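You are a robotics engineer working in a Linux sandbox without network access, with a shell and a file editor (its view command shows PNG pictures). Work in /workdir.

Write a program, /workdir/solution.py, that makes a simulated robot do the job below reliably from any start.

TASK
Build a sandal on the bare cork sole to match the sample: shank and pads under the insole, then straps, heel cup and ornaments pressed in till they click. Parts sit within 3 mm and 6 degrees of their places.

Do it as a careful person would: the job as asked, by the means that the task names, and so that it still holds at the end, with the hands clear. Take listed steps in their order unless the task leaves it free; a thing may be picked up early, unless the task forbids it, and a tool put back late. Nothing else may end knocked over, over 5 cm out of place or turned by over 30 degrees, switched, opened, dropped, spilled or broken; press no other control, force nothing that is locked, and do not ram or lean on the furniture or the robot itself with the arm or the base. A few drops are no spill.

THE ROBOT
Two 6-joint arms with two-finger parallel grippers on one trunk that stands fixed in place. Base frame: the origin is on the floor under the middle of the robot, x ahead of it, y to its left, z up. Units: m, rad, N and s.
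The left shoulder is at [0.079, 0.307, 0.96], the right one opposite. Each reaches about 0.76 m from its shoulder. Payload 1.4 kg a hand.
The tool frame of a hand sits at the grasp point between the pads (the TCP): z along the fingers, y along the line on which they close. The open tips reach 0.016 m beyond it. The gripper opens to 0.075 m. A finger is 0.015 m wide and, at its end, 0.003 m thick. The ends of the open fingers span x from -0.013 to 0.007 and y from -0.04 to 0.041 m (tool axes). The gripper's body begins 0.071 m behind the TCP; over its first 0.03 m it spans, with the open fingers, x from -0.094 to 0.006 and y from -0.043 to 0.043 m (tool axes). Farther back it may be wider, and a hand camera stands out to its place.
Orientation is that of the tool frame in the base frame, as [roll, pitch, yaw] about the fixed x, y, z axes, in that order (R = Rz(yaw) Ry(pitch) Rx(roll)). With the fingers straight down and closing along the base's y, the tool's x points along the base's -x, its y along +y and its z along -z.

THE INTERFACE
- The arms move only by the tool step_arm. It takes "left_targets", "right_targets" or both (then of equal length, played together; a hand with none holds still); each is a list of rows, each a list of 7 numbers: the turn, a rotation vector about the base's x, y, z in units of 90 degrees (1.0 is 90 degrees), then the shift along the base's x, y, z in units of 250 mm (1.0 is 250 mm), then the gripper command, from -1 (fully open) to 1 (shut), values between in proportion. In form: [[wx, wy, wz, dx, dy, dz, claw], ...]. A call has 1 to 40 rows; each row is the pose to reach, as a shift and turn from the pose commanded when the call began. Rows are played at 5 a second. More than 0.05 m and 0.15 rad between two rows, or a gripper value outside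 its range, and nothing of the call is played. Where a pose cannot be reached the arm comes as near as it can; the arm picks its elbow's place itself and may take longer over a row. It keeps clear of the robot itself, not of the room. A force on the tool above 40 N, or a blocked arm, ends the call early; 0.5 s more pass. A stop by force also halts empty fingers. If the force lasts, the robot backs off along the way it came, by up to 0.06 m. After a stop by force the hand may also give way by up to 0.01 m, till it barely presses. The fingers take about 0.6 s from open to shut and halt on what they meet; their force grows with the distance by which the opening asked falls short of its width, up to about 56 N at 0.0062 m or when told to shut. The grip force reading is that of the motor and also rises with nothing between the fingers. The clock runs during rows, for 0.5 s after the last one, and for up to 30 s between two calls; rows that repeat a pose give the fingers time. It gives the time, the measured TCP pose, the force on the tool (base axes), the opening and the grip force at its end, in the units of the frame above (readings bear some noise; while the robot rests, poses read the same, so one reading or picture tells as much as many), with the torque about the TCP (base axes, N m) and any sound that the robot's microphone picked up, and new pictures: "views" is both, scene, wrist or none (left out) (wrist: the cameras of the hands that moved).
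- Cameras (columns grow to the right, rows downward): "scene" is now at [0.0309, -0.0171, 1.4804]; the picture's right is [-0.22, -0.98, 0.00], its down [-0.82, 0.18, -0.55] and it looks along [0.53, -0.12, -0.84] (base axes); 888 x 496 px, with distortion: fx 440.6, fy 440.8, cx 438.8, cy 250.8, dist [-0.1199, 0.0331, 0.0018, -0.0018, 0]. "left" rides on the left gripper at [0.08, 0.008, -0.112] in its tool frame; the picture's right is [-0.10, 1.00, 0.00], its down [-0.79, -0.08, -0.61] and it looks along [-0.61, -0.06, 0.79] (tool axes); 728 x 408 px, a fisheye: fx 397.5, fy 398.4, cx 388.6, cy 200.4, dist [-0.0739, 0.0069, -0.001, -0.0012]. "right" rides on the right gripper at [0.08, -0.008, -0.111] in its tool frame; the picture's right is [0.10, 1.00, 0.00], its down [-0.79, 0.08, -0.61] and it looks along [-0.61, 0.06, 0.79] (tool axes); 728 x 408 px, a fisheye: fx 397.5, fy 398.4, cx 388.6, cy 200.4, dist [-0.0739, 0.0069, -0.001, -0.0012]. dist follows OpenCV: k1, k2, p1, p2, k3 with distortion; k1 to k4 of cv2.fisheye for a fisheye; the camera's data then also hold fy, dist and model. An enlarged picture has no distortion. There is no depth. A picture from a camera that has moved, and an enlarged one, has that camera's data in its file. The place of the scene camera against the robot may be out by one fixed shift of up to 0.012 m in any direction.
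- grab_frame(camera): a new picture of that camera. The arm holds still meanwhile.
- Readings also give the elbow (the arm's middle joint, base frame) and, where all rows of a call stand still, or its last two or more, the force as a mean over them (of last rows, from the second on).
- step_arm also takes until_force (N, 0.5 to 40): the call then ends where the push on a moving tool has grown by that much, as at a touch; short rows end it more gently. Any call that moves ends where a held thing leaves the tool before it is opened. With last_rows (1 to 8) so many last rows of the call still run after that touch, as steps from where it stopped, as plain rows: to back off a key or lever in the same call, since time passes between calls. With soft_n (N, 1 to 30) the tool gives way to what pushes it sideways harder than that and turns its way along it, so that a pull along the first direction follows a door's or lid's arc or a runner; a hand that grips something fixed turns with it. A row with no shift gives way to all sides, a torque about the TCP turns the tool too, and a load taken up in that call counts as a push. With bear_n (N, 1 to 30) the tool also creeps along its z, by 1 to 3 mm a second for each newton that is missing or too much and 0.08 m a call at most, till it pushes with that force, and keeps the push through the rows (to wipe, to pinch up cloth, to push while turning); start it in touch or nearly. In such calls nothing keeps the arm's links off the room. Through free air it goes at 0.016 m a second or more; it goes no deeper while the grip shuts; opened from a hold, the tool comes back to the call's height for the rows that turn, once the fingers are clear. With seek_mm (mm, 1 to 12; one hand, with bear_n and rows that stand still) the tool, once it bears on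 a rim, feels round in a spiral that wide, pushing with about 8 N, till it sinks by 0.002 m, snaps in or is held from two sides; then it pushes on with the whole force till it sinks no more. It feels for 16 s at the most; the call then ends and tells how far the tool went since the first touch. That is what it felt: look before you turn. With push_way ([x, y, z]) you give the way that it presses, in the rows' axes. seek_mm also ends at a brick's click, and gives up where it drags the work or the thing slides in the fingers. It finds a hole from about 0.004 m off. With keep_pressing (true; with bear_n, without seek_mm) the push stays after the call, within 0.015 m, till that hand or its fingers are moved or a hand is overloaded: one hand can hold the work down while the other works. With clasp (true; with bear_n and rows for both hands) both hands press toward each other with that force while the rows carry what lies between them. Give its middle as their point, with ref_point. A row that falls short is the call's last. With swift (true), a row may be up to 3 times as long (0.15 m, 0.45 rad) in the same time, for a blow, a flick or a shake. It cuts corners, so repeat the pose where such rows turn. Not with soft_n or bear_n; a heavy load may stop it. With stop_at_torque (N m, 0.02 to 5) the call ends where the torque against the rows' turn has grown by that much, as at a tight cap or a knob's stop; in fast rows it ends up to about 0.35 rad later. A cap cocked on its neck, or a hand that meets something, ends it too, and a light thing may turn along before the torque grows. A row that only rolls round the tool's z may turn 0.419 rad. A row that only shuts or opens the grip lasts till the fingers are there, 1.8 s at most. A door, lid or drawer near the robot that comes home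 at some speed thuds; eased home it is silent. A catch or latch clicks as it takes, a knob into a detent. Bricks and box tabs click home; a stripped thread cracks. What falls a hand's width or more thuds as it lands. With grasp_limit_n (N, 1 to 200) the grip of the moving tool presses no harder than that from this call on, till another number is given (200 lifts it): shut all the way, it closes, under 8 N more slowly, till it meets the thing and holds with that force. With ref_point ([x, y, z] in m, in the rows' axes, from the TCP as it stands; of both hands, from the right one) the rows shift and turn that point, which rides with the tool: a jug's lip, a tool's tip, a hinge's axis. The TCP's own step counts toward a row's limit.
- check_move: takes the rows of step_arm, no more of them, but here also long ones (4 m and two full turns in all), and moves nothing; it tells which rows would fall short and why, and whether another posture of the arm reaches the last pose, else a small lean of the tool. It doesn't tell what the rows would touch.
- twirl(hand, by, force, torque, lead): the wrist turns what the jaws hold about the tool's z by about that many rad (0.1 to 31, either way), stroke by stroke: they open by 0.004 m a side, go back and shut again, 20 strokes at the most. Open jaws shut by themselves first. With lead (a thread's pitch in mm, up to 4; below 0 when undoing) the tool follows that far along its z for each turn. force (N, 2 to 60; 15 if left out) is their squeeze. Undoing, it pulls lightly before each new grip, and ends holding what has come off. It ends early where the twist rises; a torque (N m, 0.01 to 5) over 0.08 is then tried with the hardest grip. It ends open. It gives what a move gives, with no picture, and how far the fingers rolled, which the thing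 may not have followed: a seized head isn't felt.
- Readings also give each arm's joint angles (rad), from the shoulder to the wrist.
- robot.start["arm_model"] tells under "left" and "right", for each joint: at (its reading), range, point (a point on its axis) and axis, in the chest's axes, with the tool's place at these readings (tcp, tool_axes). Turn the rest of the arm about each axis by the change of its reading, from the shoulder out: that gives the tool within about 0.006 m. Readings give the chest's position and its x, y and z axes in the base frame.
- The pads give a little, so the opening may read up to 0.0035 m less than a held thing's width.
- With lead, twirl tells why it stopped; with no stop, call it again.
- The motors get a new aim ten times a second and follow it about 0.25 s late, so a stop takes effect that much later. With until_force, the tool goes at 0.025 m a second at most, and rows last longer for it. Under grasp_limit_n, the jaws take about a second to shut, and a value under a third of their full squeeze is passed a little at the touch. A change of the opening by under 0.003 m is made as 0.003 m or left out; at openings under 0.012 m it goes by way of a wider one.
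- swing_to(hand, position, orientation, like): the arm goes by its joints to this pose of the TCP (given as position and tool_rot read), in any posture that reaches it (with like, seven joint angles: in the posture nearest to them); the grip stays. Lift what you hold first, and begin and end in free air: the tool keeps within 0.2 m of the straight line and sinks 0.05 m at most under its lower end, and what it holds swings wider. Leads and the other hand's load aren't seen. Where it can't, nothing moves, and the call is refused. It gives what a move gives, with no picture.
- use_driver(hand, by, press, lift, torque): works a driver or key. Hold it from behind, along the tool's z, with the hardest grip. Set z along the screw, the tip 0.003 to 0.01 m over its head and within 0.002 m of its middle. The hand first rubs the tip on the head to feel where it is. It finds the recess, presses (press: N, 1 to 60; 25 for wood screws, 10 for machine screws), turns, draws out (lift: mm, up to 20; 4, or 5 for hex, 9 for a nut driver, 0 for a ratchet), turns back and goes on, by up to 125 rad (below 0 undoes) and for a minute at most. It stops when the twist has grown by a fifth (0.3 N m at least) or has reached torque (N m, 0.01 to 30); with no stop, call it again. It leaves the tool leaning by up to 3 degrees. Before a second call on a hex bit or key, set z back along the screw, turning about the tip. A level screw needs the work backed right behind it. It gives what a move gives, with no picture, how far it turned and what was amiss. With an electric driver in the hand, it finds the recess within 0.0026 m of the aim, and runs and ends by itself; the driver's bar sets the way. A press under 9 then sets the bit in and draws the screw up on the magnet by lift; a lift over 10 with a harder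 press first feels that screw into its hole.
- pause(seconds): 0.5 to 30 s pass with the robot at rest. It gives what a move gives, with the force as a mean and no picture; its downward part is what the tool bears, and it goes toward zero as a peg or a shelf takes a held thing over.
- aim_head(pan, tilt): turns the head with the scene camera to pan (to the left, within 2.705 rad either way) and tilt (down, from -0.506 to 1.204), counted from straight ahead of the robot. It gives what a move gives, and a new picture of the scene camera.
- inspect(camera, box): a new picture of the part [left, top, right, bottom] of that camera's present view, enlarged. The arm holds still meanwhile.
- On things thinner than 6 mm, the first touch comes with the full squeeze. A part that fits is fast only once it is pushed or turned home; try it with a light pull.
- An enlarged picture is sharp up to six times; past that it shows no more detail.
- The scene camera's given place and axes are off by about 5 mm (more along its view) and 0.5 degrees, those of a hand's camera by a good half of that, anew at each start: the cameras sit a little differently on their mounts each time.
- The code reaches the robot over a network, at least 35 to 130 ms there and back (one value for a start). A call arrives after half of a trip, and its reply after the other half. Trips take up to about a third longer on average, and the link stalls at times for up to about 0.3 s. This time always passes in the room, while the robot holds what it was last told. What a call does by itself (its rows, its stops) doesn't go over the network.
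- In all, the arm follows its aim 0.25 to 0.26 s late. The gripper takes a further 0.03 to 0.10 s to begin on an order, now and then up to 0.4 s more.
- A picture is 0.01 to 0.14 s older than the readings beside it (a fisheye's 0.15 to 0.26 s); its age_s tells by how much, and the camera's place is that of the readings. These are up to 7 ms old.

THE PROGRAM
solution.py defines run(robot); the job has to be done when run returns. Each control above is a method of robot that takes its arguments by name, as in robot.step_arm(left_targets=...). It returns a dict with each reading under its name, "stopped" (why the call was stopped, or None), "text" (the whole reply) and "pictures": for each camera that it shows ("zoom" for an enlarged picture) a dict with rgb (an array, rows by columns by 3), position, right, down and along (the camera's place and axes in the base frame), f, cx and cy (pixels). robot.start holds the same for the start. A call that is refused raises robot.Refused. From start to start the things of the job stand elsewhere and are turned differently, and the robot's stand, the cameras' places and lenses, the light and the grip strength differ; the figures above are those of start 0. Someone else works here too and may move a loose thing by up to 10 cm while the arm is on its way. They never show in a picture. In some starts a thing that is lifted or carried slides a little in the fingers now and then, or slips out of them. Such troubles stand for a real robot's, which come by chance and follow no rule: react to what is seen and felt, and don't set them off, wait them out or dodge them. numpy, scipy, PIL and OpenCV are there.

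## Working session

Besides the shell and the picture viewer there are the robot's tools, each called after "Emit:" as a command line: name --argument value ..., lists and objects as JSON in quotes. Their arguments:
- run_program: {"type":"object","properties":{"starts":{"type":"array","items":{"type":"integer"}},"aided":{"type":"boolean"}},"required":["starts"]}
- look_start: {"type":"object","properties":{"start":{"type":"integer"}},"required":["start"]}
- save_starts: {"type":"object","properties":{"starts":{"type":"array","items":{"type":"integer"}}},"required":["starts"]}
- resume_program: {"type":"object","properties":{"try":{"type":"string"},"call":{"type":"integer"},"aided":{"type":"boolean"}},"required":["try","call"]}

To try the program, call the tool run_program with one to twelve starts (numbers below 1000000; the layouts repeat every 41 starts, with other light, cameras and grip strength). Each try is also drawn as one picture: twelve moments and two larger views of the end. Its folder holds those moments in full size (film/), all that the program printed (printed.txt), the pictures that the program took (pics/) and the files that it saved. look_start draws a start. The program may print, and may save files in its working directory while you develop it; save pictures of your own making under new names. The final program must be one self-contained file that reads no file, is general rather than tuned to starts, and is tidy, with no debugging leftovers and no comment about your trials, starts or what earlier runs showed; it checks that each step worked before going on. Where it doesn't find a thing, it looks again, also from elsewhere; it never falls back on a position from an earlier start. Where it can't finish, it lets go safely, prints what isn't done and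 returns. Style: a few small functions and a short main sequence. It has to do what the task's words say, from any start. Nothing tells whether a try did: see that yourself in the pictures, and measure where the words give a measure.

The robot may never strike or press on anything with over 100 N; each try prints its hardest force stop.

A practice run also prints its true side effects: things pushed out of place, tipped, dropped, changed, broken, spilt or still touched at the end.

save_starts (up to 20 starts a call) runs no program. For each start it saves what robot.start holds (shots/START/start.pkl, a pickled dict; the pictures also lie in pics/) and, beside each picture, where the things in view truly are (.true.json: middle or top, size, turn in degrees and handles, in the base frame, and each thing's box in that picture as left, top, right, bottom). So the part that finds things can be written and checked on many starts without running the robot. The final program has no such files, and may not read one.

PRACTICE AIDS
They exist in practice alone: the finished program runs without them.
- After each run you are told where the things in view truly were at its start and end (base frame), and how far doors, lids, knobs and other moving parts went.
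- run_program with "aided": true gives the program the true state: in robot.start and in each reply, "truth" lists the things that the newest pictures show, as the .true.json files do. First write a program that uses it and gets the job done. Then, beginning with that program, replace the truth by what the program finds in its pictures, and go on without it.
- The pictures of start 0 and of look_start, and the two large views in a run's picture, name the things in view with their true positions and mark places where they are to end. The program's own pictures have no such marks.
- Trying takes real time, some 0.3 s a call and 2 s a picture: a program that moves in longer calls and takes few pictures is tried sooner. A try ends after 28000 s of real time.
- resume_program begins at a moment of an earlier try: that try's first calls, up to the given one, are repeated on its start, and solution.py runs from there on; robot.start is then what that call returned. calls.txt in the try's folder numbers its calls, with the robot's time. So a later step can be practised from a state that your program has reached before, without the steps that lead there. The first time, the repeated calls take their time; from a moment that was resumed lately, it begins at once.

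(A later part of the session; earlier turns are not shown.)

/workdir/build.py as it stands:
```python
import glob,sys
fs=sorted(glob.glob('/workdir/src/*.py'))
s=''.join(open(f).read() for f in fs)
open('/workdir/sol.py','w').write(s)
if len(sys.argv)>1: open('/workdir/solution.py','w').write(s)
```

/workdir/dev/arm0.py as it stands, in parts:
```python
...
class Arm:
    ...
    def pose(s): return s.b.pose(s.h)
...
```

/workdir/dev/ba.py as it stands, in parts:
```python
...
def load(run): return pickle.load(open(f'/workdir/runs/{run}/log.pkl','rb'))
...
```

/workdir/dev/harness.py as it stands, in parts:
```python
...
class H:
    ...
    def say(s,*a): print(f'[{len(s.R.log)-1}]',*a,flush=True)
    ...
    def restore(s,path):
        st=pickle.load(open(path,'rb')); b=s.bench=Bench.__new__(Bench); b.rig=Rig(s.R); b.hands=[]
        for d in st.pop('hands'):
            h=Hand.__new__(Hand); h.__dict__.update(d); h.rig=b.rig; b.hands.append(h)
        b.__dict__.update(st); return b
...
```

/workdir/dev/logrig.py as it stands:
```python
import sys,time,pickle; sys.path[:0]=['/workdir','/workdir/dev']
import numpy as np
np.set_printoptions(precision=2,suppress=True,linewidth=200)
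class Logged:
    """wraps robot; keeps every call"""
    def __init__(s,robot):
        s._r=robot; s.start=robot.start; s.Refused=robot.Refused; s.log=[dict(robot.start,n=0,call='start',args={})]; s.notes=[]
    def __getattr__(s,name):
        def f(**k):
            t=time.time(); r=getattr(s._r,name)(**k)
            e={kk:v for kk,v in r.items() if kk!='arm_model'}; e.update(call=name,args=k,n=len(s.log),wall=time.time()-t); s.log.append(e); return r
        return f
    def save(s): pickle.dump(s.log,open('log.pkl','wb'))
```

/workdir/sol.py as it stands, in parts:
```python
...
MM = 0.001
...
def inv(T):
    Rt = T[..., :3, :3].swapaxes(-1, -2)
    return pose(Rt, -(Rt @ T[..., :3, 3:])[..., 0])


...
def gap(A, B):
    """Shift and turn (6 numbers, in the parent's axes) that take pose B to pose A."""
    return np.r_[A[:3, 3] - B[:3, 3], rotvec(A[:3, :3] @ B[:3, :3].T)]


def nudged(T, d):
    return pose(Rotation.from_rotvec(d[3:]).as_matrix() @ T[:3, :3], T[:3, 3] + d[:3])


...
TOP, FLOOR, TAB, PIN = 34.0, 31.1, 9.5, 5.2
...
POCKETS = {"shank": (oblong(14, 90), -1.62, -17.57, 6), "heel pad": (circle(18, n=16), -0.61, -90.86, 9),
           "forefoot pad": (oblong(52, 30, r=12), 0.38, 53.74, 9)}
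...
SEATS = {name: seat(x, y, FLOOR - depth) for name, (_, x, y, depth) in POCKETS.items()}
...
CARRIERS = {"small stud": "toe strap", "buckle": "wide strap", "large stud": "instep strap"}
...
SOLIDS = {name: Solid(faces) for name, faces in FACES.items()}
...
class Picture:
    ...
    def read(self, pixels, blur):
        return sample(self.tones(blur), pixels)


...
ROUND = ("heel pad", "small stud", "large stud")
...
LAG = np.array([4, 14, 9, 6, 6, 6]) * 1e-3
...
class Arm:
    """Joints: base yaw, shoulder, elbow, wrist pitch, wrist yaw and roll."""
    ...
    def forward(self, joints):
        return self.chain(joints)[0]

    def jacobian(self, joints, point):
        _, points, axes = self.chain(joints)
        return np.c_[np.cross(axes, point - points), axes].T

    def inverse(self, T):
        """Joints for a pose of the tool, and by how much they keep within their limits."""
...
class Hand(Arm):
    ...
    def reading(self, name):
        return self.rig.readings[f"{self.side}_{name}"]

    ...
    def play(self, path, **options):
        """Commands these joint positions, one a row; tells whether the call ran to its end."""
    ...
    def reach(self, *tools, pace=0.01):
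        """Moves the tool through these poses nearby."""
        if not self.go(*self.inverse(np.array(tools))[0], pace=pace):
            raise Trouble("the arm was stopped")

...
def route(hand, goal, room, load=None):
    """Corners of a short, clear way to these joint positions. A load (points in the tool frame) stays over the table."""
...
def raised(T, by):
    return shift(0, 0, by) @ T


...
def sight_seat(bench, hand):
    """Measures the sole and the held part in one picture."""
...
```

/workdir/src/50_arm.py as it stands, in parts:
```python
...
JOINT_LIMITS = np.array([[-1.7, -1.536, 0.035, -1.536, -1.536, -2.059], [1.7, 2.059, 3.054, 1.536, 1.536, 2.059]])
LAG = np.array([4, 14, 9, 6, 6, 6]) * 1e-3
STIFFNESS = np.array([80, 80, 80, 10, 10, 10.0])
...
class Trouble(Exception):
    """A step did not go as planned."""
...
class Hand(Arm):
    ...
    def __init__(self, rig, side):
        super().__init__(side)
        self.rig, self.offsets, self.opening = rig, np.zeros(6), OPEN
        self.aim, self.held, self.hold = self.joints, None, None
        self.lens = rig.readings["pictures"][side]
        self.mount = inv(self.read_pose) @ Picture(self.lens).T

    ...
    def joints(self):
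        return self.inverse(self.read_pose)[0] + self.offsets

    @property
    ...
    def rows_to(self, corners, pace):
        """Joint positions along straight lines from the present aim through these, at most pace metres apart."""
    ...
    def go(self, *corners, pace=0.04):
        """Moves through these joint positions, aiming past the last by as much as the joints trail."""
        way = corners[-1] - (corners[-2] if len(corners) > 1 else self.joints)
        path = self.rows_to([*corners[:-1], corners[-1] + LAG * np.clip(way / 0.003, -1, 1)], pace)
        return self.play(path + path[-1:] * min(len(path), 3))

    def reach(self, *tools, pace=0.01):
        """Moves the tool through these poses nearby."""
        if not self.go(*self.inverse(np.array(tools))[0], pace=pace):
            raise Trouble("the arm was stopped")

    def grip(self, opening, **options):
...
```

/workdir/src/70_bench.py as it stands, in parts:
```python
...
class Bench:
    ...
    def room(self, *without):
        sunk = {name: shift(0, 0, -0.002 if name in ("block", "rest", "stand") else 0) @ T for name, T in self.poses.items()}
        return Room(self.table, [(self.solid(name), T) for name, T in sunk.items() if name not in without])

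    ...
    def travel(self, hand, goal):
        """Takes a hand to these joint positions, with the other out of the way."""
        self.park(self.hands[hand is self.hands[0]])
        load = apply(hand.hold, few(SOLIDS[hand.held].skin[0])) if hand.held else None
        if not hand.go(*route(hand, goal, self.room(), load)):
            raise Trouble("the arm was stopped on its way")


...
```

```bash
cd /workdir
cat > solution.py <<'E'
import sys; sys.path[:0]=['/workdir','/workdir/dev']
from harness import *
def run(robot):
    h=H(robot); D=[]
    try:
        b=h.restore('/workdir/runs/018_start1/state17.pkl'); twin=pickle.load(open('/workdir/runs/018_start1/twin.pkl','rb'))
        hand=b.hands[0]; name='shank'; sol.trace=lambda *a:None
        seat=lambda up: raised(b.poses['sole']@SEATS[name]@twin,up)
        tool=lambda up: seat(up)@inv(hand.hold)
        hand.reach(tool(.022))
        def rec(j,step):
            sight_seat(b,hand); D.append(dict(j=j,step=step,q=hand.joints,aim=hand.aim+hand.offsets,tool=hand.tool,sole=b.poses['sole'],hold=hand.hold,ja=hand.reading('joint angles')))
        rec(-1,0)
        for j in range(6):
            for step in (-10,-5,-3,10,5,3,-15,2,13,-6,6):
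                q=hand.joints; u=q.copy(); u[j]+=step*1e-3+np.sign(step)*LAG[j]; r=q.copy(); r[j]+=step*1e-3
                hand.play([(q+u)/2,u,u,u,r]); rec(j,step)
    finally: h.R.save(); pickle.dump(D,open('D.pkl','wb'))
E
```

```text
(no output)
```

Emit:
resume_program --try "018_start1" --call 65 --aided true

```text
start 1: the program ran to its end; ended at 285 s after 134 calls; force stops 0; side effects: sd shank is still touched; picture: runs/020_start1/film.png
truly, at the start (base frame, m): cork sole middle [0.469, -0.041, 0.757], turned -180.0 degrees; shoe shank middle [0.551, 0.269, 0.755], turned 153.0 degrees; heel pad middle [0.648, 0.252, 0.744], turned 70.0 degrees; forefoot pad middle [0.463, 0.159, 0.744], turned -9.0 degrees; leather insole middle [0.344, 0.203, 0.756], turned 174.0 degrees; heel cup middle [0.467, -0.251, 0.763], turned 175.0 degrees; toe strap middle [0.341, -0.083, 0.749], turned 13.0 degrees; wide strap middle [0.309, -0.253, 0.757], turned -78.0 degrees; instep strap middle [0.621, -0.466, 0.753], turned -133.0 degrees; small dome stud middle [0.367, -0.228, 0.747], turned -10.0 degrees; sandal buckle middle [0.601, -0.367, 0.762], turned 178.0 degrees; large dome stud middle [0.514, -0.439, 0.747], turned -109.0 degrees; insole rest middle [0.344, 0.204, 0.747], turned -96.0 degrees; vacuum flask middle [0.4, -0.82, 1.086], turned 0.0 degrees; ornament stand middle [0.564, -0.366, 0.749], turned -92.0 degrees; shank block middle [0.551, 0.269, 0.746], turned -117.0 degrees
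truly, at the end (base frame, m): cork sole middle [0.469, -0.041, 0.757], turned 180.0 degrees; shoe shank middle [0.466, -0.02, 0.774], turned -2.0 degrees; forefoot pad middle [0.463, 0.159, 0.744], turned -9.0 degrees; leather insole middle [0.344, 0.203, 0.756], turned 174.0 degrees; heel cup middle [0.467, -0.251, 0.763], turned 175.0 degrees; toe strap middle [0.341, -0.083, 0.749], turned 13.0 degrees; wide strap middle [0.309, -0.253, 0.757], turned -78.0 degrees; instep strap middle [0.621, -0.466, 0.753], turned -133.0 degrees; small dome stud middle [0.367, -0.228, 0.747], turned -10.0 degrees; sandal buckle middle [0.601, -0.367, 0.762], turned 178.0 degrees; large dome stud middle [0.514, -0.439, 0.747], turned -109.0 degrees; finished sandal middle [0.614, 0.021, 0.795], turned 174.0 degrees; insole rest middle [0.344, 0.204, 0.747], turned -96.0 degrees; sample sign middle [0.64, -0.255, 0.765], turned -90.0 degrees; ornament stand middle [0.564, -0.366, 0.749], turned -92.0 degrees
```

```bash
cd /workdir; cat > dev/b1.py <<'E'
from harness import *
D=pickle.load(open(f'/workdir/runs/{sys.argv[1]}/D.pkl','rb')); A=Arm('left')
S0=D[0]['sole']
prev=None
for d in D:
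    true=S0@inv(d['sole'])@d['tool']   # tool as seen by the camera, if the sole stands still
    e=gap(true,d['tool']); J=A.jacobian(d['q'],d['tool'][:3,3]); dq=np.linalg.solve(J,e)
    if prev is not None: print(d['j'],f"{d['step']:4d}",'moved',((d['q']-prev['q'])*1e3).round(1),'| true-read',(e*[1e3,1e3,1e3,1e3,1e3,1e3]).round(1),' z',round((d['tool']@d['hold'])[2,3]*1e3-d['sole'][2,3]*1e3-31.1,1))
    prev=d
print(J.round(2))
E
python3 dev/b1.py 020_start1
```

```text
0  -10 moved [-7.7  0.2  2.  -1.6 -0.5 -0.5] | true-read [ 0.3 -0.1  0.8 -0.3 -1.  -0.4]  z 9.2
0   -5 moved [-3.2 -1.9  2.  -1.5  1.1  0.4] | true-read [ 0.2  0.1  0.4 -0.6  0.6  0.3]  z 9.2
0   -3 moved [-0.7  0.1  0.2 -0.5  0.1 -0.7] | true-read [ 0.1 -0.1  0.5 -0.6  1.1 -1.3]  z 9.4
0   10 moved [ 6.5 -0.6  1.9 -1.5  0.1 -0.5] | true-read [-1.6 -2.3  0.7 -0.8  0.  -7. ]  z 9.6
0    5 moved [ 0.4  2.4 -4.9  3.3  1.8 -1.4] | true-read [-0.7 -1.2  0.7 -2.1  0.5 -5.4]  z 9.5
0    3 moved [ 1.   0.3 -0.1  0.1 -0.2  1. ] | true-read [-1.  -1.5  0.8 -2.4  0.1 -5.2]  z 9.5
0  -15 moved [-11.1  -0.4   0.6  -0.2  -2.6  -0.9] | true-read [ 0.2 -0.   0.8 -0.8 -0.9 -1.2]  z 9.8
0    2 moved [ 2.4 -1.3  1.6  0.1 -0.2  1.4] | true-read [-0.5 -1.1  0.6 -0.9 -0.6 -2.2]  z 9.8
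0   13 moved [11.5 -1.1  1.7 -2.4  1.3 -0.9] | true-read [-1.3 -2.   0.4 -0.4  1.  -5.7]  z 9.5
0   -6 moved [-4.7  3.2 -5.   4.2 -0.5  0.9] | true-read [ 0.3 -0.1  0.8 -1.6 -0.2 -0.4]  z 9.6
0    6 moved [ 4.6 -1.2  1.4 -1.   1.9  0.3] | true-read [-1.4 -2.1  0.6 -2.6  1.1 -5.5]  z 9.6
1  -10 moved [ 0.2 -6.9  5.  -2.4 -1.6  1.1] | true-read [-0.9 -2.3  0.8 -1.4  0.9 -4.3]  z 12.0
1   -5 moved [-0.3 -5.  10.1 -6.8  1.3 -0.7] | true-read [-1.2 -2.   0.2 -0.4  2.5 -4.8]  z 11.3
1   -3 moved [-1.3 -1.2 10.2 -6.4  0.5 -0.6] | true-read [-0.6 -1.5  0.5 -1.2  1.3 -4.1]  z 9.6
1   10 moved [ 1.6  6.4  4.2 -4.7 -0.8  1.2] | true-read [-1.2 -1.9  0.8 -1.8 -1.3 -4.5]  z 5.9
1    5 moved [-0.4  0.4  3.   2.1  0.8  0. ] | true-read [-1.2 -1.8  0.4 -2.1 -0.8 -4.2]  z 4.7
1    3 moved [ 0.6 -0.2  4.  -2.8 -0.7  0.8] | true-read [-1.2 -2.   0.6 -1.4 -1.7 -3.7]  z 4.1
1  -15 moved [ 0.6 -7.8  6.8 -2.9  0.4 -1.3] | true-read [-1.4 -2.2  0.5 -0.9 -1.9 -6.3]  z 6.1
1    2 moved [-0.7  1.5  2.4  0.9  1.3  0.5] | true-read [-1.4 -1.9  0.6 -2.8 -0.2 -5.2]  z 4.7
1   13 moved [-0.3  8.5 -0.6  1.7 -1.3 -0.7] | true-read [-0.9 -1.7  1.  -1.3 -0.7 -5.2]  z 0.9
1   -6 moved [-0.6 -0.4 -0.9  1.7 -0.2  1.5] | true-read [-0.8 -1.5  0.6 -1.6 -0.2 -3.4]  z 0.8
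1    6 moved [ 0.7 -1.1  3.9 -5.5 -0.4  0. ] | true-read [-1.1 -1.6  1.3  0.1  0.6 -3.9]  z 1.2
2  -10 moved [ -0.1   2.9 -12.9   6.7   0.1   1. ] | true-read [-0.3 -2.2  0.8 -3.8 -3.3 -2.9]  z 2.8
2   -5 moved [ 0.  -1.7 -0.7  0.1  0.5 -0.6] | true-read [-1.  -1.7  0.8 -1.3 -0.3 -3.6]  z 3.8
2   -3 moved [-0.4 -0.5 -2.9 -0.4  0.4 -1.3] | true-read [-0.7 -1.7  0.8 -2.1 -1.3 -4.5]  z 4.7
2   10 moved [ 0.3  1.4 13.5 -6.5 -0.3  0.5] | true-read [-0.9 -1.6  0.9 -2.4 -0.4 -4.3]  z 0.6
2    5 moved [ 1.8 -4.1  7.7 -5.  -1.5 -0.5] | true-read [-1.4 -2.   0.8  0.6  0.1 -6. ]  z 0.5
2    3 moved [-1.8 -1.5  2.8 -1.9  1.9  0.9] | true-read [-0.9 -1.6  0.7 -2.4 -0.5 -3.8]  z 0.5
2  -15 moved [ 0.8 -0.7 -8.9 -6.3 -1.6 -0.3] | true-read [-0.9 -1.8  0.8 -1.2 -1.1 -4.3]  z 3.4
2    2 moved [-1.   1.7  3.5  3.1 -0.2  0.2] | true-read [-0.8 -1.1 -0.2 -1.6 -2.4 -3. ]  z 0.7
2   13 moved [ 1.  -4.1 13.6 -9.2 -0.2  1. ] | true-read [-0.9 -1.6  1.1 -1.3 -2.4 -3.9]  z 0.6
2   -6 moved [ 0.1  0.1 -9.6  2.5  1.7  0.2] | true-read [-1.2 -1.9  0.8 -2.2 -1.3 -4. ]  z 2.9
2    6 moved [-1.2  0.3  8.  -0.3 -0.  -1. ] | true-read [-0.7 -1.3  0.9 -2.9 -1.5 -3.8]  z 0.6
3  -10 moved [ 0.1 -1.5  2.5 -9.3  0.2 -0.1] | true-read [-0.9 -1.3  0.8 -1.8 -0.6 -3.9]  z 0.7
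3   -5 moved [ 0.4 -0.8  2.3 -3.   1.2 -0.1] | true-read [-0.8 -1.8  0.8 -3.4 -0.8 -4.4]  z 0.6
3   -3 moved [-0.4  1.7 -3.7  3.5 -1.2  0. ] | true-read [-0.4 -1.5  0.9 -3.6 -2.8 -3.7]  z 0.8
3   10 moved [-0.  -1.5  3.6 -1.6 -0.3  2. ] | true-read [-0.6 -1.3  0.9 -2.  -2.2 -2.1]  z 0.6
3    5 moved [-0.3  0.5 -2.4  7.3 -0.4 -0.8] | true-read [-0.6 -1.   0.8 -1.2 -1.9 -2.5]  z 0.7
3    3 moved [ 1.5 -2.5  5.3 -2.6 -0.1  0.6] | true-read [-0.8 -1.8  0.8 -1.  -1.3 -3.3]  z 0.2
3  -15 moved [ -0.5   1.3  -1.4 -16.4   1.4  -1.9] | true-read [-0.9 -1.6  1.  -2.3  0.1 -4.8]  z 0.4
3    2 moved [ 0.  -0.8  1.6 -0.7 -0.   0. ] | true-read [-0.9 -1.6  0.8 -1.6  0.  -4.7]  z 0.2
3   13 moved [-0.1  2.4 -3.9 11.5 -1.4  0.6] | true-read [-0.2 -1.7  1.1 -3.3 -4.5 -3.7]  z 0.1
3   -6 moved [ 0.2 -0.3 -1.8 -1.8  1.7 -0.9] | true-read [-1.1 -1.5  0.6 -2.1 -1.2 -5.1]  z 0.2
3    6 moved [-0.5 -0.5  0.2  6.9 -1.4  1.3] | true-read [-0.6 -1.2  0.8 -1.5 -1.9 -3.3]  z 0.5
4  -10 moved [ 0.6 -1.3  2.3 -1.9 -8.4 -1.2] | true-read [-0.8 -1.4  0.7 -0.9 -1.4 -5.1]  z 0.5
4   -5 moved [-0.2  0.9 -0.5 -0.5 -1.1  1.7] | true-read [-0.8 -1.3  0.8 -1.9 -0.7 -3.3]  z 0.2
4   -3 moved [-0.4  0.3 -0.1 -0.3  0.1 -0.4] | true-read [-0.7 -1.2  0.8 -2.1 -0.9 -3.2]  z 0.2
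4   10 moved [ 1.1 -0.2  1.2 -0.6  6.2  0.9] | true-read [-0.9 -1.6  0.9 -1.5 -2.6 -3.2]  z 0.1
4    5 moved [ 0.6  0.   0.3 -0.9  1.6 -1.5] | true-read [-1.2 -1.8  1.  -1.4 -1.9 -5.2]  z 0.1
4    3 moved [ 0.3  0.5 -1.3  1.5 -0.4  2.3] | true-read [-1.1 -1.8  0.9 -1.2 -2.1 -3.3]  z 0.1
4  -15 moved [ 0.4 -1.2  2.8 -2.3 -5.8  0.4] | true-read [-1.1 -1.9  1.1 -1.  -1.7 -5. ]  z 0.2
4    2 moved [-0.4 -2.1  3.2 -2.3  1.   1.2] | true-read [-1.1 -1.8  0.8 -0.4  0.3 -3.5]  z 0.2
4   13 moved [-2.8  0.5 -1.6  1.3  8.7 -1.1] | true-read [-0.5 -0.9  0.8 -2.6  0.8 -2.6]  z 0.2
4   -6 moved [ 1.7 -2.4  6.2 -5.2 -2.6  1.3] | true-read [-0.7 -1.3  0.9 -1.2 -1.  -2.5]  z 0.0
4    6 moved [-0.8 -0.1  0.1 -0.5  2.9 -1. ] | true-read [-0.7 -1.2  1.  -3.   0.3 -3.3]  z 0.1
5  -10 moved [ 0.5  0.6 -1.5  1.  -0.4 -5.2] | true-read [-0.7 -1.4  0.8 -3.1 -0.7 -4.7]  z 0.1
5   -5 moved [-1.5 -0.2  1.3 -1.5  0.3 -1.6] | true-read [-0.2 -0.7  1.  -3.  -0.7 -4.4]  z 0.1
5   -3 moved [ 1.1  0.4 -1.6  1.5 -0.2  1.1] | true-read [-0.6 -1.1  0.9 -3.  -0.3 -4. ]  z 0.1
5   10 moved [ 0.7 -2.2  4.3 -3.3 -1.  10.8] | true-read [-0.6 -1.3  0.8 -1.5 -0.4 -2.8]  z 0.1
5    5 moved [ 0.2  0.2 -0.9  0.5  0.4  4.9] | true-read [-0.7 -1.4  0.7 -1.6 -0.1 -4.2]  z 0.1
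5    3 moved [ 0.2  1.7 -3.4  2.9 -0.6  7.1] | true-read [-0.8 -1.4  0.7 -1.6 -0.7 -4. ]  z 0.1
5  -15 moved [  0.7  -1.4   2.8  -2.3   0.  -10.9] | true-read [-1.  -1.6  0.7 -1.2 -0.5 -5.4]  z 0.0
5    2 moved [-0.2  1.3 -1.8  1.7 -0.5  6.7] | true-read [-0.8 -1.4  0.9 -1.3 -1.1 -3.1]  z 0.1
5   13 moved [-0.5 -0.  -0.1  0.7  0.2 12.9] | true-read [-0.6 -1.3  1.  -1.9 -0.3 -2.3]  z 0.1
5   -6 moved [ 0.6 -1.6  2.7 -2.4  0.7 -4.6] | true-read [-0.9 -1.6  0.8 -1.8  0.6 -3.7]  z 0.1
5    6 moved [-0.6 -0.9  0.9  0.3  0.3  9. ] | true-read [-0.5 -1.5  0.6 -2.2  1.4 -3.6]  z 0.1
[[ 0.3 -0.1 -0.2 -0.2  0.1  0. ]
 [ 0.4  0.1  0.2  0.1  0.1 -0. ]
 [-0.  -0.5 -0.3 -0.  -0.   0. ]
 [ 0.   0.6  0.6  0.6  0.8 -0. ]
 [ 0.   0.8  0.8  0.8 -0.6 -0.3]
 [ 1.   0.   0.   0.   0.2 -0.9]]
```

```bash
cd /workdir; cat > dev/b2.py <<'E'
from harness import *
np.set_printoptions(precision=4)
L=pickle.load(open(f'/workdir/runs/020_start1/log.pkl','rb')); A=Arm('left')
Q=[];JA=[]
for e in L:
    if 'left_position' in e:
        T=pose(Rotation.from_euler('xyz',e['left_tool_rot']).as_matrix(),e['left_position']); Q.append(A.inverse(T)[0]); JA.append(e['left_joint angles'])
Q=np.array(Q);JA=np.array(JA)
print(np.c_[Q,JA][:3])
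np.set_printoptions(precision=1)
for i in range(1,26): print(((Q[i]-Q[i-1])*1e3),((JA[i]-JA[i-1])*1e3), [ (L[2*i-2] if i>1 else L[1]).get('left_elbow')])
E
python3 dev/b2.py; cat dev/t4.py | head -30; grep -n "joint" dev/arm0.py | head
```

```text
[[-0.6314  1.0983  0.8851  0.9905 -0.2861  0.888   0.632   1.1     0.      0.883   0.991   1.285  -0.888 ]
 [-0.631   1.0936  0.8653  1.0193 -0.2907  0.8896  0.632   1.093   0.      0.867   1.018   1.279  -0.89  ]
 [-0.6388  1.0938  0.8673  1.0176 -0.2912  0.8891  0.639   1.094   0.      0.867   1.018   1.281  -0.89  ]]
[  0.4  -4.7 -19.7  28.8  -4.6   1.6] [  0.  -7.   0. -16.  27.  -6.  -2.] [[0.265, 0.15, 1.0811]]
[-7.7  0.2  2.  -1.6 -0.5 -0.5] [7. 1. 0. 0. 0. 2. 0.] [None]
[-3.2 -1.9  2.  -1.5  1.1  0.4] [ 3. -1.  0.  2.  0.  0.  2.] [None]
[-0.7  0.1  0.2 -0.5  0.1 -0.7] [ 0.  0.  0. -2.  0.  0. -2.] [None]
[ 6.5 -0.6  1.9 -1.5  0.1 -0.5] [-5.  0.  0.  0.  0.  0.  2.] [None]
[ 0.4  2.4 -4.9  3.3  1.8 -1.4] [-2.  0.  0.  0.  0.  0.  0.] [None]
[ 1.   0.3 -0.1  0.1 -0.2  1. ] [-1.  1.  0.  0.  0.  0.  0.] [None]
[-11.1  -0.4   0.6  -0.2  -2.6  -0.9] [12. -1.  0.  0.  0.  0.  0.] [None]
[ 2.4 -1.3  1.6  0.1 -0.2  1.4] [-2.  0.  0.  2.  0.  0.  1.] [None]
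[11.5 -1.1  1.7 -2.4  1.3 -0.9] [-12.   1.   0.  -3.   1.   0.  -1.] [None]
[-4.7  3.2 -5.   4.2 -0.5  0.9] [5. 0. 0. 0. 0. 0. 0.] [None]
[ 4.6 -1.2  1.4 -1.   1.9  0.3] [-5. -1.  0.  1. -1.  0.  0.] [None]
[ 0.2 -6.9  5.  -2.4 -1.6  1.1] [ 0. -6.  0.  4. -2.  0.  0.] [None]
[-0.3 -5.  10.1 -6.8  1.3 -0.7] [ 0. -3.  0.  7. -4.  2.  0.] [None]
[-1.3 -1.2 10.2 -6.4  0.5 -0.6] [ 2. -2.  0. 10. -7.  0.  0.] [None]
[ 1.6  6.4  4.2 -4.7 -0.8  1.2] [-2.  4.  0.  9. -8.  0.  0.] [None]
[-0.4  0.4  3.   2.1  0.8  0. ] [0. 0. 0. 5. 1. 0. 0.] [None]
[ 0.6 -0.2  4.  -2.8 -0.7  0.8] [ 0.  0.  0.  2. -1.  0. -2.] [None]
[ 0.6 -7.8  6.8 -2.9  0.4 -1.3] [-2. -6.  0.  4. -2. -2.  0.] [None]
[-0.7  1.5  2.4  0.9  1.3  0.5] [2. 0. 0. 7. 0. 2. 0.] [None]
[-0.3  8.5 -0.6  1.7 -1.3 -0.7] [ 0.  9.  0. -2.  2.  0.  0.] [None]
[-0.6 -0.4 -0.9  1.7 -0.2  1.5] [ 0. -2.  0.  2.  0. -2.  0.] [None]
[ 0.7 -1.1  3.9 -5.5 -0.4  0. ] [ 0.  0.  0.  0. -4.  2.  0.] [None]
[ -0.1   2.9 -12.9   6.7   0.1   1. ] [  0.   4.   0. -13.   5.  -2.   0.] [None]
[ 0.  -1.7 -0.7  0.1  0.5 -0.6] [ 0.  0.  0. -3.  4.  2.  0.] [None]
from m_sole import *
import m_sole
x,vs=pickle.load(open('/workdir/dev/sole2.pkl','rb')); i=inn+ni*x[len(K)+len(out):,None]; o=out+no*x[len(K):len(K)+len(out),None]
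print(o.round(1).tolist()); print(i.round(1).tolist())
ins=i-cn(i)*1.0; S=Solid(prism(ins,0,4,BEIGE)); print(S.low,S.high)
T0=pose(turn(2,np.radians(174)),[0.344,0.203,0.756])@shift(-S.middle); ims=[]
def rect(pic,T,cx,cy,w,h,z,res):
    Y,X=np.meshgrid(np.arange(-w/2,w/2,res)+cy,np.arange(-h/2,h/2,res)+cx)
    px=pic.pixels(apply(T,np.stack([X,Y,0*X+z],-1)*MM)).astype(np.float32)
    return (255*(cv2.remap(pic.rgb,px[...,0],px[...,1],cv2.INTER_CUBIC)/255.)**0.9).astype(np.uint8)
def dots(im,P,c):
    for p in P: cv2.circle(im,(int((p[1]+135)/.15),int((p[0]+50)/.15)),2,c,-1)
L={e['n']:e for e in load('009_start1')}
im=rect(Picture(L[6]['pictures']['zoom']),vs[0][1],0,0,270,100,34,.15); dots(im,i,(0,255,0)); dots(im,o,(0,255,255)); ims.append(im)
for e in load('008_start1'):
    if e['n'] in(196,204):
        p=Picture(e['pictures']['zoom']); T,s=coarse(p,S,T0,40); f=Fit([(p,())],S,T0,[.006]*3+[.04]*3,(16,12,8,6,4,3),T); print(f.quality)
        im=rect(p,f.T,0,0,270,100,4,.15); dots(im,ins,(255,0,0)); ims.append(im)
mont(ims,'/workdir/v/m.png',1,1)
48:    def joint(s,u,hold=0,**k):
60:        return s.joint(u,**k)
```

```bash
cd /workdir; cat > dev/b3.py <<'E'
from harness import *
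def rd(e,side):
    ja=np.array(e[f'{side}_joint angles']); return np.array([-ja[0],ja[1],ja[3],ja[4],ja[5]-np.pi/2,-ja[6]])
def series(run,side,aim=None):
    L=pickle.load(open(f'/workdir/runs/{run}/log.pkl','rb')); A=Arm(side); out=[]; prev=None
    for e in L:
        if e['call']=='swing_to' and e['args']['hand']==side:
            aim=pose(Rotation.from_euler('xyz',e['args']['orientation']).as_matrix(),e['args']['position'])
        if e['call']=='step_arm' and f'{side}_targets' in e['args'] and aim is not None:
            rows=np.array(e['args'][f'{side}_targets']); Ts=[nudged(aim,np.r_[r[3:6]*.25,r[:3]*np.pi/2]) for r in rows]
            us=A.inverse(np.array([aim]+Ts))[0]; aim=Ts[-1]; out.append((e['n'],us,prev,rd(e,side)))
        if f'{side}_joint angles' in e: prev=rd(e,side)
    return out
if __name__=='__main__':
  for side in ('left','right'):
    for n,us,q0,q in series('016_start1',side):
        d=np.diff(us,axis=0); last=np.array([d[np.flatnonzero(abs(d[:,j])>1e-4)[-1],j] if (abs(d[:,j])>1e-4).any() else 0 for j in range(6)])
        print(side[0],n,q.round(1),np.sign(last).astype(int),((us[-1]-q)*1e3).round(0))
E
python3 dev/b3.py
```

```text
l 3 [ 1.1 -0.6  2.   1.5  0.  -0. ] [ 1 -1  1  1 -1 -1] [ 6.  7.  7. -3. -5.  7.]
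l 15 [-0.5  0.6  1.1  1.3  0.3  0.7] [-1  1 -1 -1  1  1] [ -5.  14. -10.  -7.  10.   8.]
l 16 [-0.8  0.7  1.   1.3  0.3  0.8] [-1  1 -1 -1  1  1] [ -3.  16. -13.  -6.  10.   7.]
l 18 [-0.5  0.2  1.9  0.5 -0.3 -1.1] [ 1 -1  1 -1 -1 -1] [  6. -15.  12. -14. -11. -11.]
l 19 [-0.4  0.2  2.   0.4 -0.4 -1.3] [ 1 -1  1 -1 -1 -1] [  3. -15.  12. -14.  -6. -10.]
l 21 [-0.8  0.2  2.1  0.3  0.1  0.8] [-1  1  1 -1  1  1] [-4. 13.  5. -8.  5.  9.]
l 22 [-0.9  0.3  2.1  0.2  0.3  1.7] [-1  1  1 -1  1  1] [-8. 11.  7. -9. 13.  5.]
l 24 [-0.6  0.7  1.4  0.9 -0.2 -0.2] [ 1  1 -1  1 -1 -1] [  5.  15. -15.  11.  -8.  -3.]
l 25 [-0.4  1.   0.9  1.4 -0.6 -1.6] [ 1  1 -1  1 -1 -1] [  4.  15.  -8.  10. -12.  -5.]
l 27 [-1.   0.9  0.9  1.3  0.3 -1.8] [-1 -1  1 -1  1 -1] [ -3. -21.  -2.   5.  14.  -7.]
l 29 [-0.9  0.4  1.6  0.9  0.4  0.5] [ 1 -1  1 -1  1  1] [  4. -16.  12. -12.   5.   5.]
l 30 [-0.9  0.4  1.6  0.9  0.4  0.5] [0 0 0 0 0 0] [  4. -16.  12. -12.   5.   5.]
l 32 [ 1.  -0.5  2.   1.5  0.  -0. ] [ 1 -1  1  1 -1 -1] [ 13. -11.   9.   8. -11.   1.]
l 33 [ 1.1 -0.6  2.   1.5 -0.  -0. ] [ 1 -1  1  1 -1 -1] [-1. -4.  3. 12. -6. -3.]
r 4 [ 1.1 -0.5  2.   1.5  0.   0. ] [-1 -1  1  1  1  1] [-2207.    -7.     9.     4.    -2.    -3.]
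r 34 [-0.3  0.4  1.2  1.4  0.2  1. ] [ 1  1 -1 -1 -1 -1] [  688.    14.   -14.    -3.  -407. -2000.]
r 35 [-0.8  0.7  1.   1.4  0.3  1.3] [ 1  1 -1 -1 -1 -1] [ 1564.    24.   -27.     5.  -533. -2606.]
r 37 [-0.5  0.2  2.   0.3 -0.1 -0.6] [-1 -1  1 -1  1  1] [1023.  -13.   11.  -11.  266. 1298.]
r 38 [-0.4  0.   2.5 -0.1 -0.3 -1.4] [-1 -1  1 -1  1  1] [ 803.  -10.    4.   -5.  598. 2860.]
r 40 [-0.2  0.8  1.2  1.2 -0.5 -1.8] [-1  1 -1  1  1  1] [ 459.   15.  -12.    4. 1067. 3531.]
r 42 [-0.8  0.4  1.8  0.7  0.3 -0.1] [ 1 -1  1 -1 -1 -1] [1555.  -11.    6.   -5. -706.  147.]
r 43 [-0.9  0.2  2.   0.6  0.6  0.3] [ 1 -1  1 -1 -1 -1] [ 1831.   -14.     9.    -9. -1151.  -700.]
r 45 [-0.8  0.7  1.   1.4  0.2 -1.2] [-1  1 -1  1  1  1] [1583.   19.  -24.   15. -321. 2455.]
r 47 [-0.5  0.5  1.7  0.6 -0.2 -1.6] [-1 -1  1 -1  1  1] [1025.  -17.   14.  -10.  344. 3219.]
```

```bash
cd /workdir; cat > dev/b4.py <<'E'
from b3 import *
D=pickle.load(open(f'/workdir/runs/020_start1/D.pkl','rb')); A=Arm('left')
L=[e for e in pickle.load(open(f'/workdir/runs/020_start1/log.pkl','rb')) if e['call']=='step_arm']
off=pickle.load(open('/workdir/runs/018_start1/state17.pkl','rb'))['hands'][0]['offsets']
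for d,e in list(zip(D,L))[:36]:
    q=rd(e,'left'); J=A.jacobian(q,A.forward(q)[:3,3]); w=np.r_[e.get('left_mean force',e['left_ft_force']),e['left_moment']]
    print(d['j'],f"{d['step']:4d}",'u-q',((d['aim']-off-q)*1e3).round(0),' from force',(-J.T@w/STIFFNESS*1e3).round(0))
import glob
for s in range(0,30,3):
    st=pickle.load(open(f'/workdir/shots/{s}/start.pkl','rb')); o=[]
    for side in('left','right'):
        q=rd(st,side)*([1]*6 if side=='left' else [-1,1,1,1,-1,-1]); T=pose(Rotation.from_euler('xyz',st[side+'_tool_rot']).as_matrix(),st[side+'_position']); o.append(gap(Arm(side).forward(q),T)*1e3)
    print(s,o,st['chest position'])
E
python3 dev/b4.py
```

```text
-1    0 u-q [ -2. -19. -22.  14.  -7.   2.]  from force [ 2. -7. -4. -9.  1. -0.]
0  -10 u-q [-2. -0. -2.  1. -1. -0.]  from force [  3. -11. -12. -56.   4.   7.]
0   -5 u-q [-2.  1. -2. -0. -1.  1.]  from force [ -8.   7.   6.  24. -20.  -6.]
0   -3 u-q [-3. -1.  2. -2. -0. -1.]  from force [ -3.  -0.  -2. -13.  -7.   1.]
0   10 u-q [ 4. -1.  2. -2. -0.  1.]  from force [-1.  1.  1.  3. -1.  0.]
0    5 u-q [ 4. -2.  4. -4. -0.  0.]  from force [-1. -4.  0. 23. -2. -4.]
0    3 u-q [ 1. -0. -1. -1.  2. -1.]  from force [ 5.  2.  0. -9. 13.  3.]
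0  -15 u-q [-4.  1. -1. -0.  2. -0.]  from force [ -1.  -4.  -5. -30.  -1.   3.]
0    2 u-q [ 0.  1. -2. -1. -1. -0.]  from force [-3.  3.  3. 18. -5. -1.]
0   13 u-q [ 2. -2.  3. -2. -1.  0.]  from force [-0. -7. -3.  7. -3. -3.]
0   -6 u-q [-1. -3.  4. -4.  0. -1.]  from force [  2.  -2.  -6. -54.   8.  10.]
0    6 u-q [ 1.  2. -2.  1. -0.  0.]  from force [ 3.  1.  3. 25.  9. -3.]
1  -10 u-q [ 0. -4. -4.  2.  1.  1.]  from force [ -6.  -4.  -2.  -1. -14.  -1.]
1   -5 u-q [ 0. -3. -6.  4. -2.  2.]  from force [ -4.   6.  13.  93. -10. -19.]
1   -3 u-q [ 2. -4. -6.  4. -1.  1.]  from force [-1. -0.  3. 28. -4. -6.]
1   10 u-q [-1.  4. -5.  6. -0.  0.]  from force [ -4.  -0.  -2. -12. -11.  -0.]
1    5 u-q [ 0.  6. -6. -0. -1.  2.]  from force [ -3.   3.   6.  44.  -6. -10.]
1    3 u-q [-0.  4. -5.  3. -0. -0.]  from force [ 5.  3.  1. -1. 15.  5.]
1  -15 u-q [-2. -8. -5.  2.  1.  0.]  from force [-1. -2. -1.  0. -5.  1.]
1    2 u-q [ 1.  1. -5. -1. -1. -1.]  from force [ 1. -0.  2. 22.  4. -1.]
1   13 u-q [ 0.  5. -1. -2.  1. -0.]  from force [ 5.  9.  7. 24. 19. -3.]
1   -6 u-q [ 0. -4. -3. -0.  1. -1.]  from force [  4.  13.  16.  94.  13. -13.]
1    6 u-q [-0.  8. -4.  6. -1.  0.]  from force [  3.  15.  17.  95.  13. -13.]
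2  -10 u-q [ 0. -3.  3. -5.  1.  0.]  from force [ -1. -17. -19. -96.  -6.  11.]
2   -5 u-q [ 0. -1. -2. -2. -1.  1.]  from force [  2.  -7.  -6. -19.   2.   3.]
2   -3 u-q [ 0. -0.  3. -2. -1.  1.]  from force [ -8.   3.   3.  15. -21.  -6.]
2   10 u-q [-0. -1. -5.  7. -0. -0.]  from force [ -2.  -1.  -5. -42.  -6.   8.]
2    5 u-q [-2.  3. -1.  3.  1. -0.]  from force [ -3.  21.  21.  97.   1. -16.]
2    3 u-q [ 2.  4. -5.  5. -2. -1.]  from force [ -9.  17.  22. 125. -20. -22.]
2  -15 u-q [ 0.  0. -6.  7.  2.  0.]  from force [ -4.   0.  -3. -28. -11.  -1.]
2    2 u-q [ 1. -1. -3. -3. -2.  0.]  from force [  -2.  -14.  -22. -144.  -10.   15.]
2   13 u-q [-0.  5. -2.  9.  0. -2.]  from force [  5.   4.   0. -17.   9.   6.]
2   -6 u-q [ 1.  1.  2. -0. -2.  1.]  from force [-2.  2.  5. 36. -0. -5.]
2    6 u-q [ 1.  1. -5.  2. -0.  2.]  from force [  5.   1.  -6. -61.   5.  10.]
3  -10 u-q [-0.  2. -3. -1.  2.  1.]  from force [-3.  2.  7. 49. -8. -7.]
3   -5 u-q [-0. -0. -1. -1. -0.  0.]  from force [  3.   2.  -7. -72.   4.  13.]
0 [array([ 0. ,  0.4,  0.1,  1.3, -0.6,  0.4]), array([-0.1, -0.1,  0.2, -0. , -0.6, -1.6])] [0.0, 0.0001, 0.9602]
3 [array([-0.2, -0.3,  0.2, -0.5, -0. , -0.4]), array([ 0.5, -0. , -0.3, -1.1, -0.2, -0.6])] [-0.0001, -0.0001, 0.96]
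6 [array([-0.2,  0. , -0.3,  1. ,  0.1,  0.6]), array([-0. , -0.3,  0.3, -0.3, -1.7, -1.7])] [0.0, 0.0002, 0.9601]
9 [array([-0.4,  0.3, -0.2,  0.4,  0.9,  0.6]), array([ 0.1,  0.3, -0.2,  0.4, -0.3,  0.4])] [-0.0001, 0.0001, 0.9601]
12 [array([-0.1,  0. ,  0.4, -1. , -0.8,  0.6]), array([-0.1,  0.2,  0.1,  1.1, -0.5,  0.6])] [0.0001, 0.0001, 0.9598]
15 [array([ 0.4,  0.2,  0.2,  0.6, -1.5, -0.4]), array([ 0.5,  0.3,  0.4,  1.1, -2.1, -1.6])] [0.0, -0.0002, 0.9599]
18 [array([ 0.2, -0.1,  0.4, -0.1, -2.1,  0.6]), array([ 0.1,  0.1,  0. , -0.2, -0.3, -2.6])] [0.0, -0.0001, 0.96]
21 [array([-0.7, -0.1, -0.3, -0.7,  2.9, -0.4]), array([ 0. ,  0.1, -0.4,  0.3,  0.7, -0.6])] [-0.0001, 0.0002, 0.9598]
24 [array([ 0.1, -0.2,  0.2, -0.3, -1.4, -0.4]), array([ 0.1,  0.2,  0.4,  1.9, -1. , -0.6])] [-0.0001, -0.0001, 0.96]
27 [array([ 0.1, -0.3,  0.2, -0.3, -0.2,  0.4]), array([ 0.1, -0. ,  0.1, -1.1, -0.9, -1.4])] [-0.0002, -0.0001, 0.9601]
```

```bash
cd /workdir
python3 - <<'E'
p='src/50_arm.py'; s=open(p).read()
s=s.replace("LAG = np.array([4, 14, 9, 6, 6, 6]) * 1e-3","LAGS = np.outer([-1, 1], [5, 15, 10, 8, 8, 6]) * 1e-3")
s=s.replace('''        self.aim, self.held, self.hold = self.joints, None, None
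''','''        self.aim, self.lags, self.held, self.hold = self.joints, LAGS, None, None
''')
s=s.replace('''        return self.inverse(self.read_pose)[0] + self.offsets
''','''        yaw, shoulder, _, elbow, pitch, swing, roll = self.reading("joint angles")
        rough = np.array([-yaw * self.outward, shoulder, elbow, pitch, (swing - np.pi / 2) * self.outward, -roll * self.outward])
        T, weights = self.forward(rough), np.repeat([7, 0.7], 3)
        A = self.jacobian(rough, T[:3, 3]) * weights[:, None]
        return rough + self.offsets + np.linalg.solve(A.T @ A + np.eye(6), A.T @ (weights * gap(self.read_pose, T)))
''')
s=s.replace('''        way = corners[-1] - (corners[-2] if len(corners) > 1 else self.joints)
        path = self.rows_to([*corners[:-1], corners[-1] + LAG * np.clip(way / 0.003, -1, 1)], pace)
        return self.play(path + path[-1:] * min(len(path), 3))
''','''        sense = np.clip((corners[-1] - (corners[-2] if len(corners) > 1 else self.joints)) / 0.001, -1, 1)
        shares = (1 + np.outer([-1, 1], sense)) / 2
        path = self.rows_to([*corners[:-1], corners[-1] + (shares * self.lags).sum(0)], pace)
        if not self.play(path + path[-1:] * 3):
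            raise Trouble("the arm was stopped")
        short = (corners[-1] - self.joints) * np.abs(sense)
        self.lags = np.clip(self.lags + (0.3 + 0.4 * shares) * short, LAGS - 0.014, LAGS + 0.014)
''')
s=s.replace('''        if not self.go(*self.inverse(np.array(tools))[0], pace=pace):
            raise Trouble("the arm was stopped")
''','''        self.go(*self.inverse(np.array(tools))[0], pace=pace)
''')
open(p,'w').write(s)
p='src/70_bench.py'; s=open(p).read()
s=s.replace('''        if not hand.go(*route(hand, goal, self.room(), load)):
            raise Trouble("the arm was stopped on its way")
''','''        hand.go(*route(hand, goal, self.room(), load))
''')
open(p,'w').write(s)
p='src/80_work.py'; s=open(p).read()
s+='''

def entry_of(name):
    """How far a part goes into its place (mm)."""
    return POCKETS[name][3] if name in POCKETS else TOP - FLOOR if name == "insole" else PIN if name in CARRIERS else TAB


def landing(hand, target):
    """Steps of the shoulder and the wrist that take the held part to a pose, and by how much the shoulder's alone would miss."""
    joints, T = hand.joints, hand.tool @ hand.hold
    length = 0 if hand.held in ROUND else 0.8 * SOLIDS[hand.held].high[:2].max()
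    J, off = hand.jacobian(joints, T[:3, 3]), gap(target, T)
    weights, free = np.array([1, 1, 1, 0.01, 0.01, length + 0.005]), np.array([0, 1, 0, 1, 1, 1])
    step = np.linalg.lstsq(J * free * weights[:, None], off * weights, rcond=None)[0]
    miss = off - J[:, 1] * off[2] / J[2, 1]
    return step * free, np.hypot(*miss[:2]) + length * abs(miss[5]), np.hypot(*(off - J @ step)[3:5]), -off[2]
'''
open(p,'w').write(s)
E
python3 build.py
cat > solution.py <<'E'
import sys; sys.path[:0]=['/workdir','/workdir/dev']
from harness import *
def run(robot):
    h=H(robot); D=[]
    try:
        b=h.restore('/workdir/runs/018_start1/state17.pkl'); twin=pickle.load(open('/workdir/runs/018_start1/twin.pkl','rb'))
        for x in b.hands: x.lags=LAGS
        hand=b.hands[0]; name='shank'; sol.trace=lambda *a:None
        seat=lambda up: raised(b.poses['sole']@SEATS[name]@twin,up)
        tool=lambda up: seat(up)@inv(hand.hold)
        err=lambda: gap(hand.tool@hand.hold,seat(0))*U
        for k in range(8):
            hand.reach(tool(.025)); hand.reach(tool(.011)); 
            for i in range(8):
                sight_seat(b,hand); step,miss,tilt,above=landing(hand,seat(.0055))
                h.say(k,i,err(),'step',step*1e3,f'miss {miss*1e3:.2f} tilt {tilt*57.3:.1f} above {above*1e3:.1f}')
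                if miss<.35*MM: break
                hand.go(hand.joints+step*[0,0,0,1,1,1])
            lags=hand.lags; hand.go(hand.joints+(step+.008)*[0,1,0,0,0,0],pace=.002); hand.lags=lags
            e=err(); sight_seat(b,hand); h.say('DOWN',e,err(),hand.lags*1e3)
    finally: h.R.save()
E
```

```text
(no output)
```

Emit:
resume_program --try "018_start1" --call 65 --aided true

```text
start 1: the program ran to its end; ended at 292 s after 122 calls; force stops 0; side effects: sd sole is still touched; sd shank is still touched; picture: runs/021_start1/film.png
truly, at the start (base frame, m): cork sole middle [0.469, -0.041, 0.757], turned -180.0 degrees; shoe shank middle [0.551, 0.269, 0.755], turned 153.0 degrees; heel pad middle [0.648, 0.252, 0.744], turned 70.0 degrees; forefoot pad middle [0.463, 0.159, 0.744], turned -9.0 degrees; leather insole middle [0.344, 0.203, 0.756], turned 174.0 degrees; heel cup middle [0.467, -0.251, 0.763], turned 175.0 degrees; toe strap middle [0.341, -0.083, 0.749], turned 13.0 degrees; wide strap middle [0.309, -0.253, 0.757], turned -78.0 degrees; instep strap middle [0.621, -0.466, 0.753], turned -133.0 degrees; small dome stud middle [0.367, -0.228, 0.747], turned -10.0 degrees; sandal buckle middle [0.601, -0.367, 0.762], turned 178.0 degrees; large dome stud middle [0.514, -0.439, 0.747], turned -109.0 degrees; insole rest middle [0.344, 0.204, 0.747], turned -96.0 degrees; vacuum flask middle [0.4, -0.82, 1.086], turned 0.0 degrees; ornament stand middle [0.564, -0.366, 0.749], turned -92.0 degrees; shank block middle [0.551, 0.269, 0.746], turned -117.0 degrees
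truly, at the end (base frame, m): cork sole middle [0.469, -0.041, 0.757], turned 180.0 degrees; shoe shank middle [0.472, -0.025, 0.774], turned 0.0 degrees; forefoot pad middle [0.463, 0.159, 0.744], turned -9.0 degrees; leather insole middle [0.344, 0.203, 0.756], turned 174.0 degrees; heel cup middle [0.467, -0.251, 0.763], turned 175.0 degrees; toe strap middle [0.341, -0.083, 0.749], turned 13.0 degrees; wide strap middle [0.309, -0.253, 0.757], turned -78.0 degrees; instep strap middle [0.621, -0.466, 0.753], turned -133.0 degrees; small dome stud middle [0.367, -0.228, 0.747], turned -10.0 degrees; sandal buckle middle [0.601, -0.367, 0.762], turned 178.0 degrees; large dome stud middle [0.514, -0.439, 0.747], turned -109.0 degrees; finished sandal middle [0.614, 0.021, 0.795], turned 174.0 degrees; insole rest middle [0.344, 0.204, 0.747], turned -96.0 degrees; sample sign middle [0.64, -0.255, 0.765], turned -90.0 degrees; shank block middle [0.551, 0.269, 0.746], turned -117.0 degrees; ornament stand middle [0.564, -0.366, 0.749], turned -92.0 degrees
0.7  5.7  0.5  0.3 -0.1] [[ -3.7 -14.6 -14.2  -0.9  -8.1  -3.9]
 [  2.7  19.6  -1.3   7.2   4.1   1. ]]
[78] 5 0 [-0.8 -0.6 12.4 -0.2 -0.2 -0.1] step [  0.   14.    0.  -10.9   5.2  -1.3] miss 3.00 tilt 0.3 above 6.9
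[80] 5 1 [ 0.3 -0.2 11.4  0.  -0.6  0.2] step [ 0.  11.8  0.  -6.5 -0.5  3.4] miss 1.88 tilt 0.4 above 5.9
[82] 5 2 [ 1.1 -1.5 12.  -0.3 -0.6  0. ] step [ 0.  12.8  0.  -2.   2.6  0.7] miss 0.76 tilt 0.3 above 6.5
[84] 5 3 [ 3.7 -2.8 12.9 -0.4 -1.2  0.1] step [ 0.  13.9  0.   8.4 -0.3  0.9] miss 2.11 tilt 0.4 above 7.4
[86] 5 4 [ 2.4 -1.1 12.8  0.1 -1.  -0.1] step [ 0.  14.3  0.  -0.5 -2.4 -3.2] miss 0.62 tilt 0.5 above 7.3
[88] 5 5 [ 1.8 -1.9 12.9 -0.3 -0.7 -0.2] step [ 0.  14.4  0.  -0.2  2.7 -3.2] miss 0.55 tilt 0.3 above 7.4
[90] 5 6 [ 1.9 -2.1 13.  -0.4 -0.5 -0.1] step [ 0.  14.6 -0.   0.7  2.8 -0.5] miss 0.58 tilt 0.3 above 7.5
[92] 5 7 [ 1.6 -1.4 12.9 -0.2 -0.3  0. ] step [ 0.  14.5  0.  -1.8  0.4  0.3] miss 0.49 tilt 0.3 above 7.4
[95] DOWN [ 0.2 -0.8  5.2  0.2  0.3 -0. ] [ 0.5 -0.3  6.   0.3  0.3  0.1] [[ -2.3 -15.9 -12.6  -4.2  -5.6  -4.8]
 [  2.5  22.4  -3.4   4.4   6.6  -0.6]]
[98] 6 0 [ 0.5  0.5  9.5  0.2 -0.3  0.1] step [ 0.   8.3  0.  -5.4 -3.8  0.7] miss 1.57 tilt 0.2 above 4.0
[100] 6 1 [ 1.  -0.2  7.9  0.  -0.4  0.1] step [ 0.   4.8 -0.   0.  -2.3  0.5] miss 0.45 tilt 0.1 above 2.4
[102] 6 2 [ 0.9 -0.1  7.8  0.1 -0.4  0.1] step [ 0.   4.7 -0.  -0.5 -2.6  0.5] miss 0.52 tilt 0.2 above 2.3
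[104] 6 3 [ 0.8 -0.1  7.7  0.  -0.4  0.1] step [ 0.   4.5  0.  -0.5 -2.4  0.5] miss 0.48 tilt 0.2 above 2.2
[106] 6 4 [ 0.7 -0.1  7.7  0.  -0.4  0.1] step [ 0.   4.3  0.  -0.6 -2.3  0.6] miss 0.48 tilt 0.2 above 2.2
[108] 6 5 [ 0.7  0.   7.6  0.  -0.4  0.1] step [ 0.   4.3  0.  -0.9 -2.4  0.6] miss 0.53 tilt 0.1 above 2.1
[110] 6 6 [-0.3 -0.5  8.8 -0.  -0.1 -0.2] step [ 0.   6.6  0.  -4.6  3.5 -2.3] miss 1.36 tilt 0.2 above 3.3
[112] 6 7 [-0.1 -1.2  8.2 -0.4 -0.4  0.1] step [ 0.   5.2  0.  -0.8  4.9  2.1] miss 1.07 tilt 0.4 above 2.7
[115] DOWN [-0.1 -0.9  5.7 -0.3 -0.4 -0.1] [ 0.  -1.4  6.  -0.5 -0.4 -0. ] [[ -0.9 -20.   -7.   -2.8  -4.7  -2.9]
 [  3.1  20.4  -2.3   1.9   7.5   1.7]]
[118] 7 0 [-0.2  0.1 10.1  0.1 -0.1  0.1] step [ 0.   9.4 -0.  -7.2 -0.1  1.2] miss 1.92 tilt 0.2 above 4.6
[120] 7 1 [ 1.4 -1.1 10.  -0.1 -0.3  0.1] step [0.  8.7 0.  0.9 0.2 1.5] miss 0.24 tilt 0.2 above 4.5
[122] DOWN [ 0.4 -0.8  5.1  0.  -0.   0. ] [ 1.  -0.9  5.7 -0.  -0.1  0.2] [[ -0.8 -24.5  -3.5  -8.5  -5.   -2.8]
 [  2.8  15.6   3.9  -2.4   6.8   2.3]]
```

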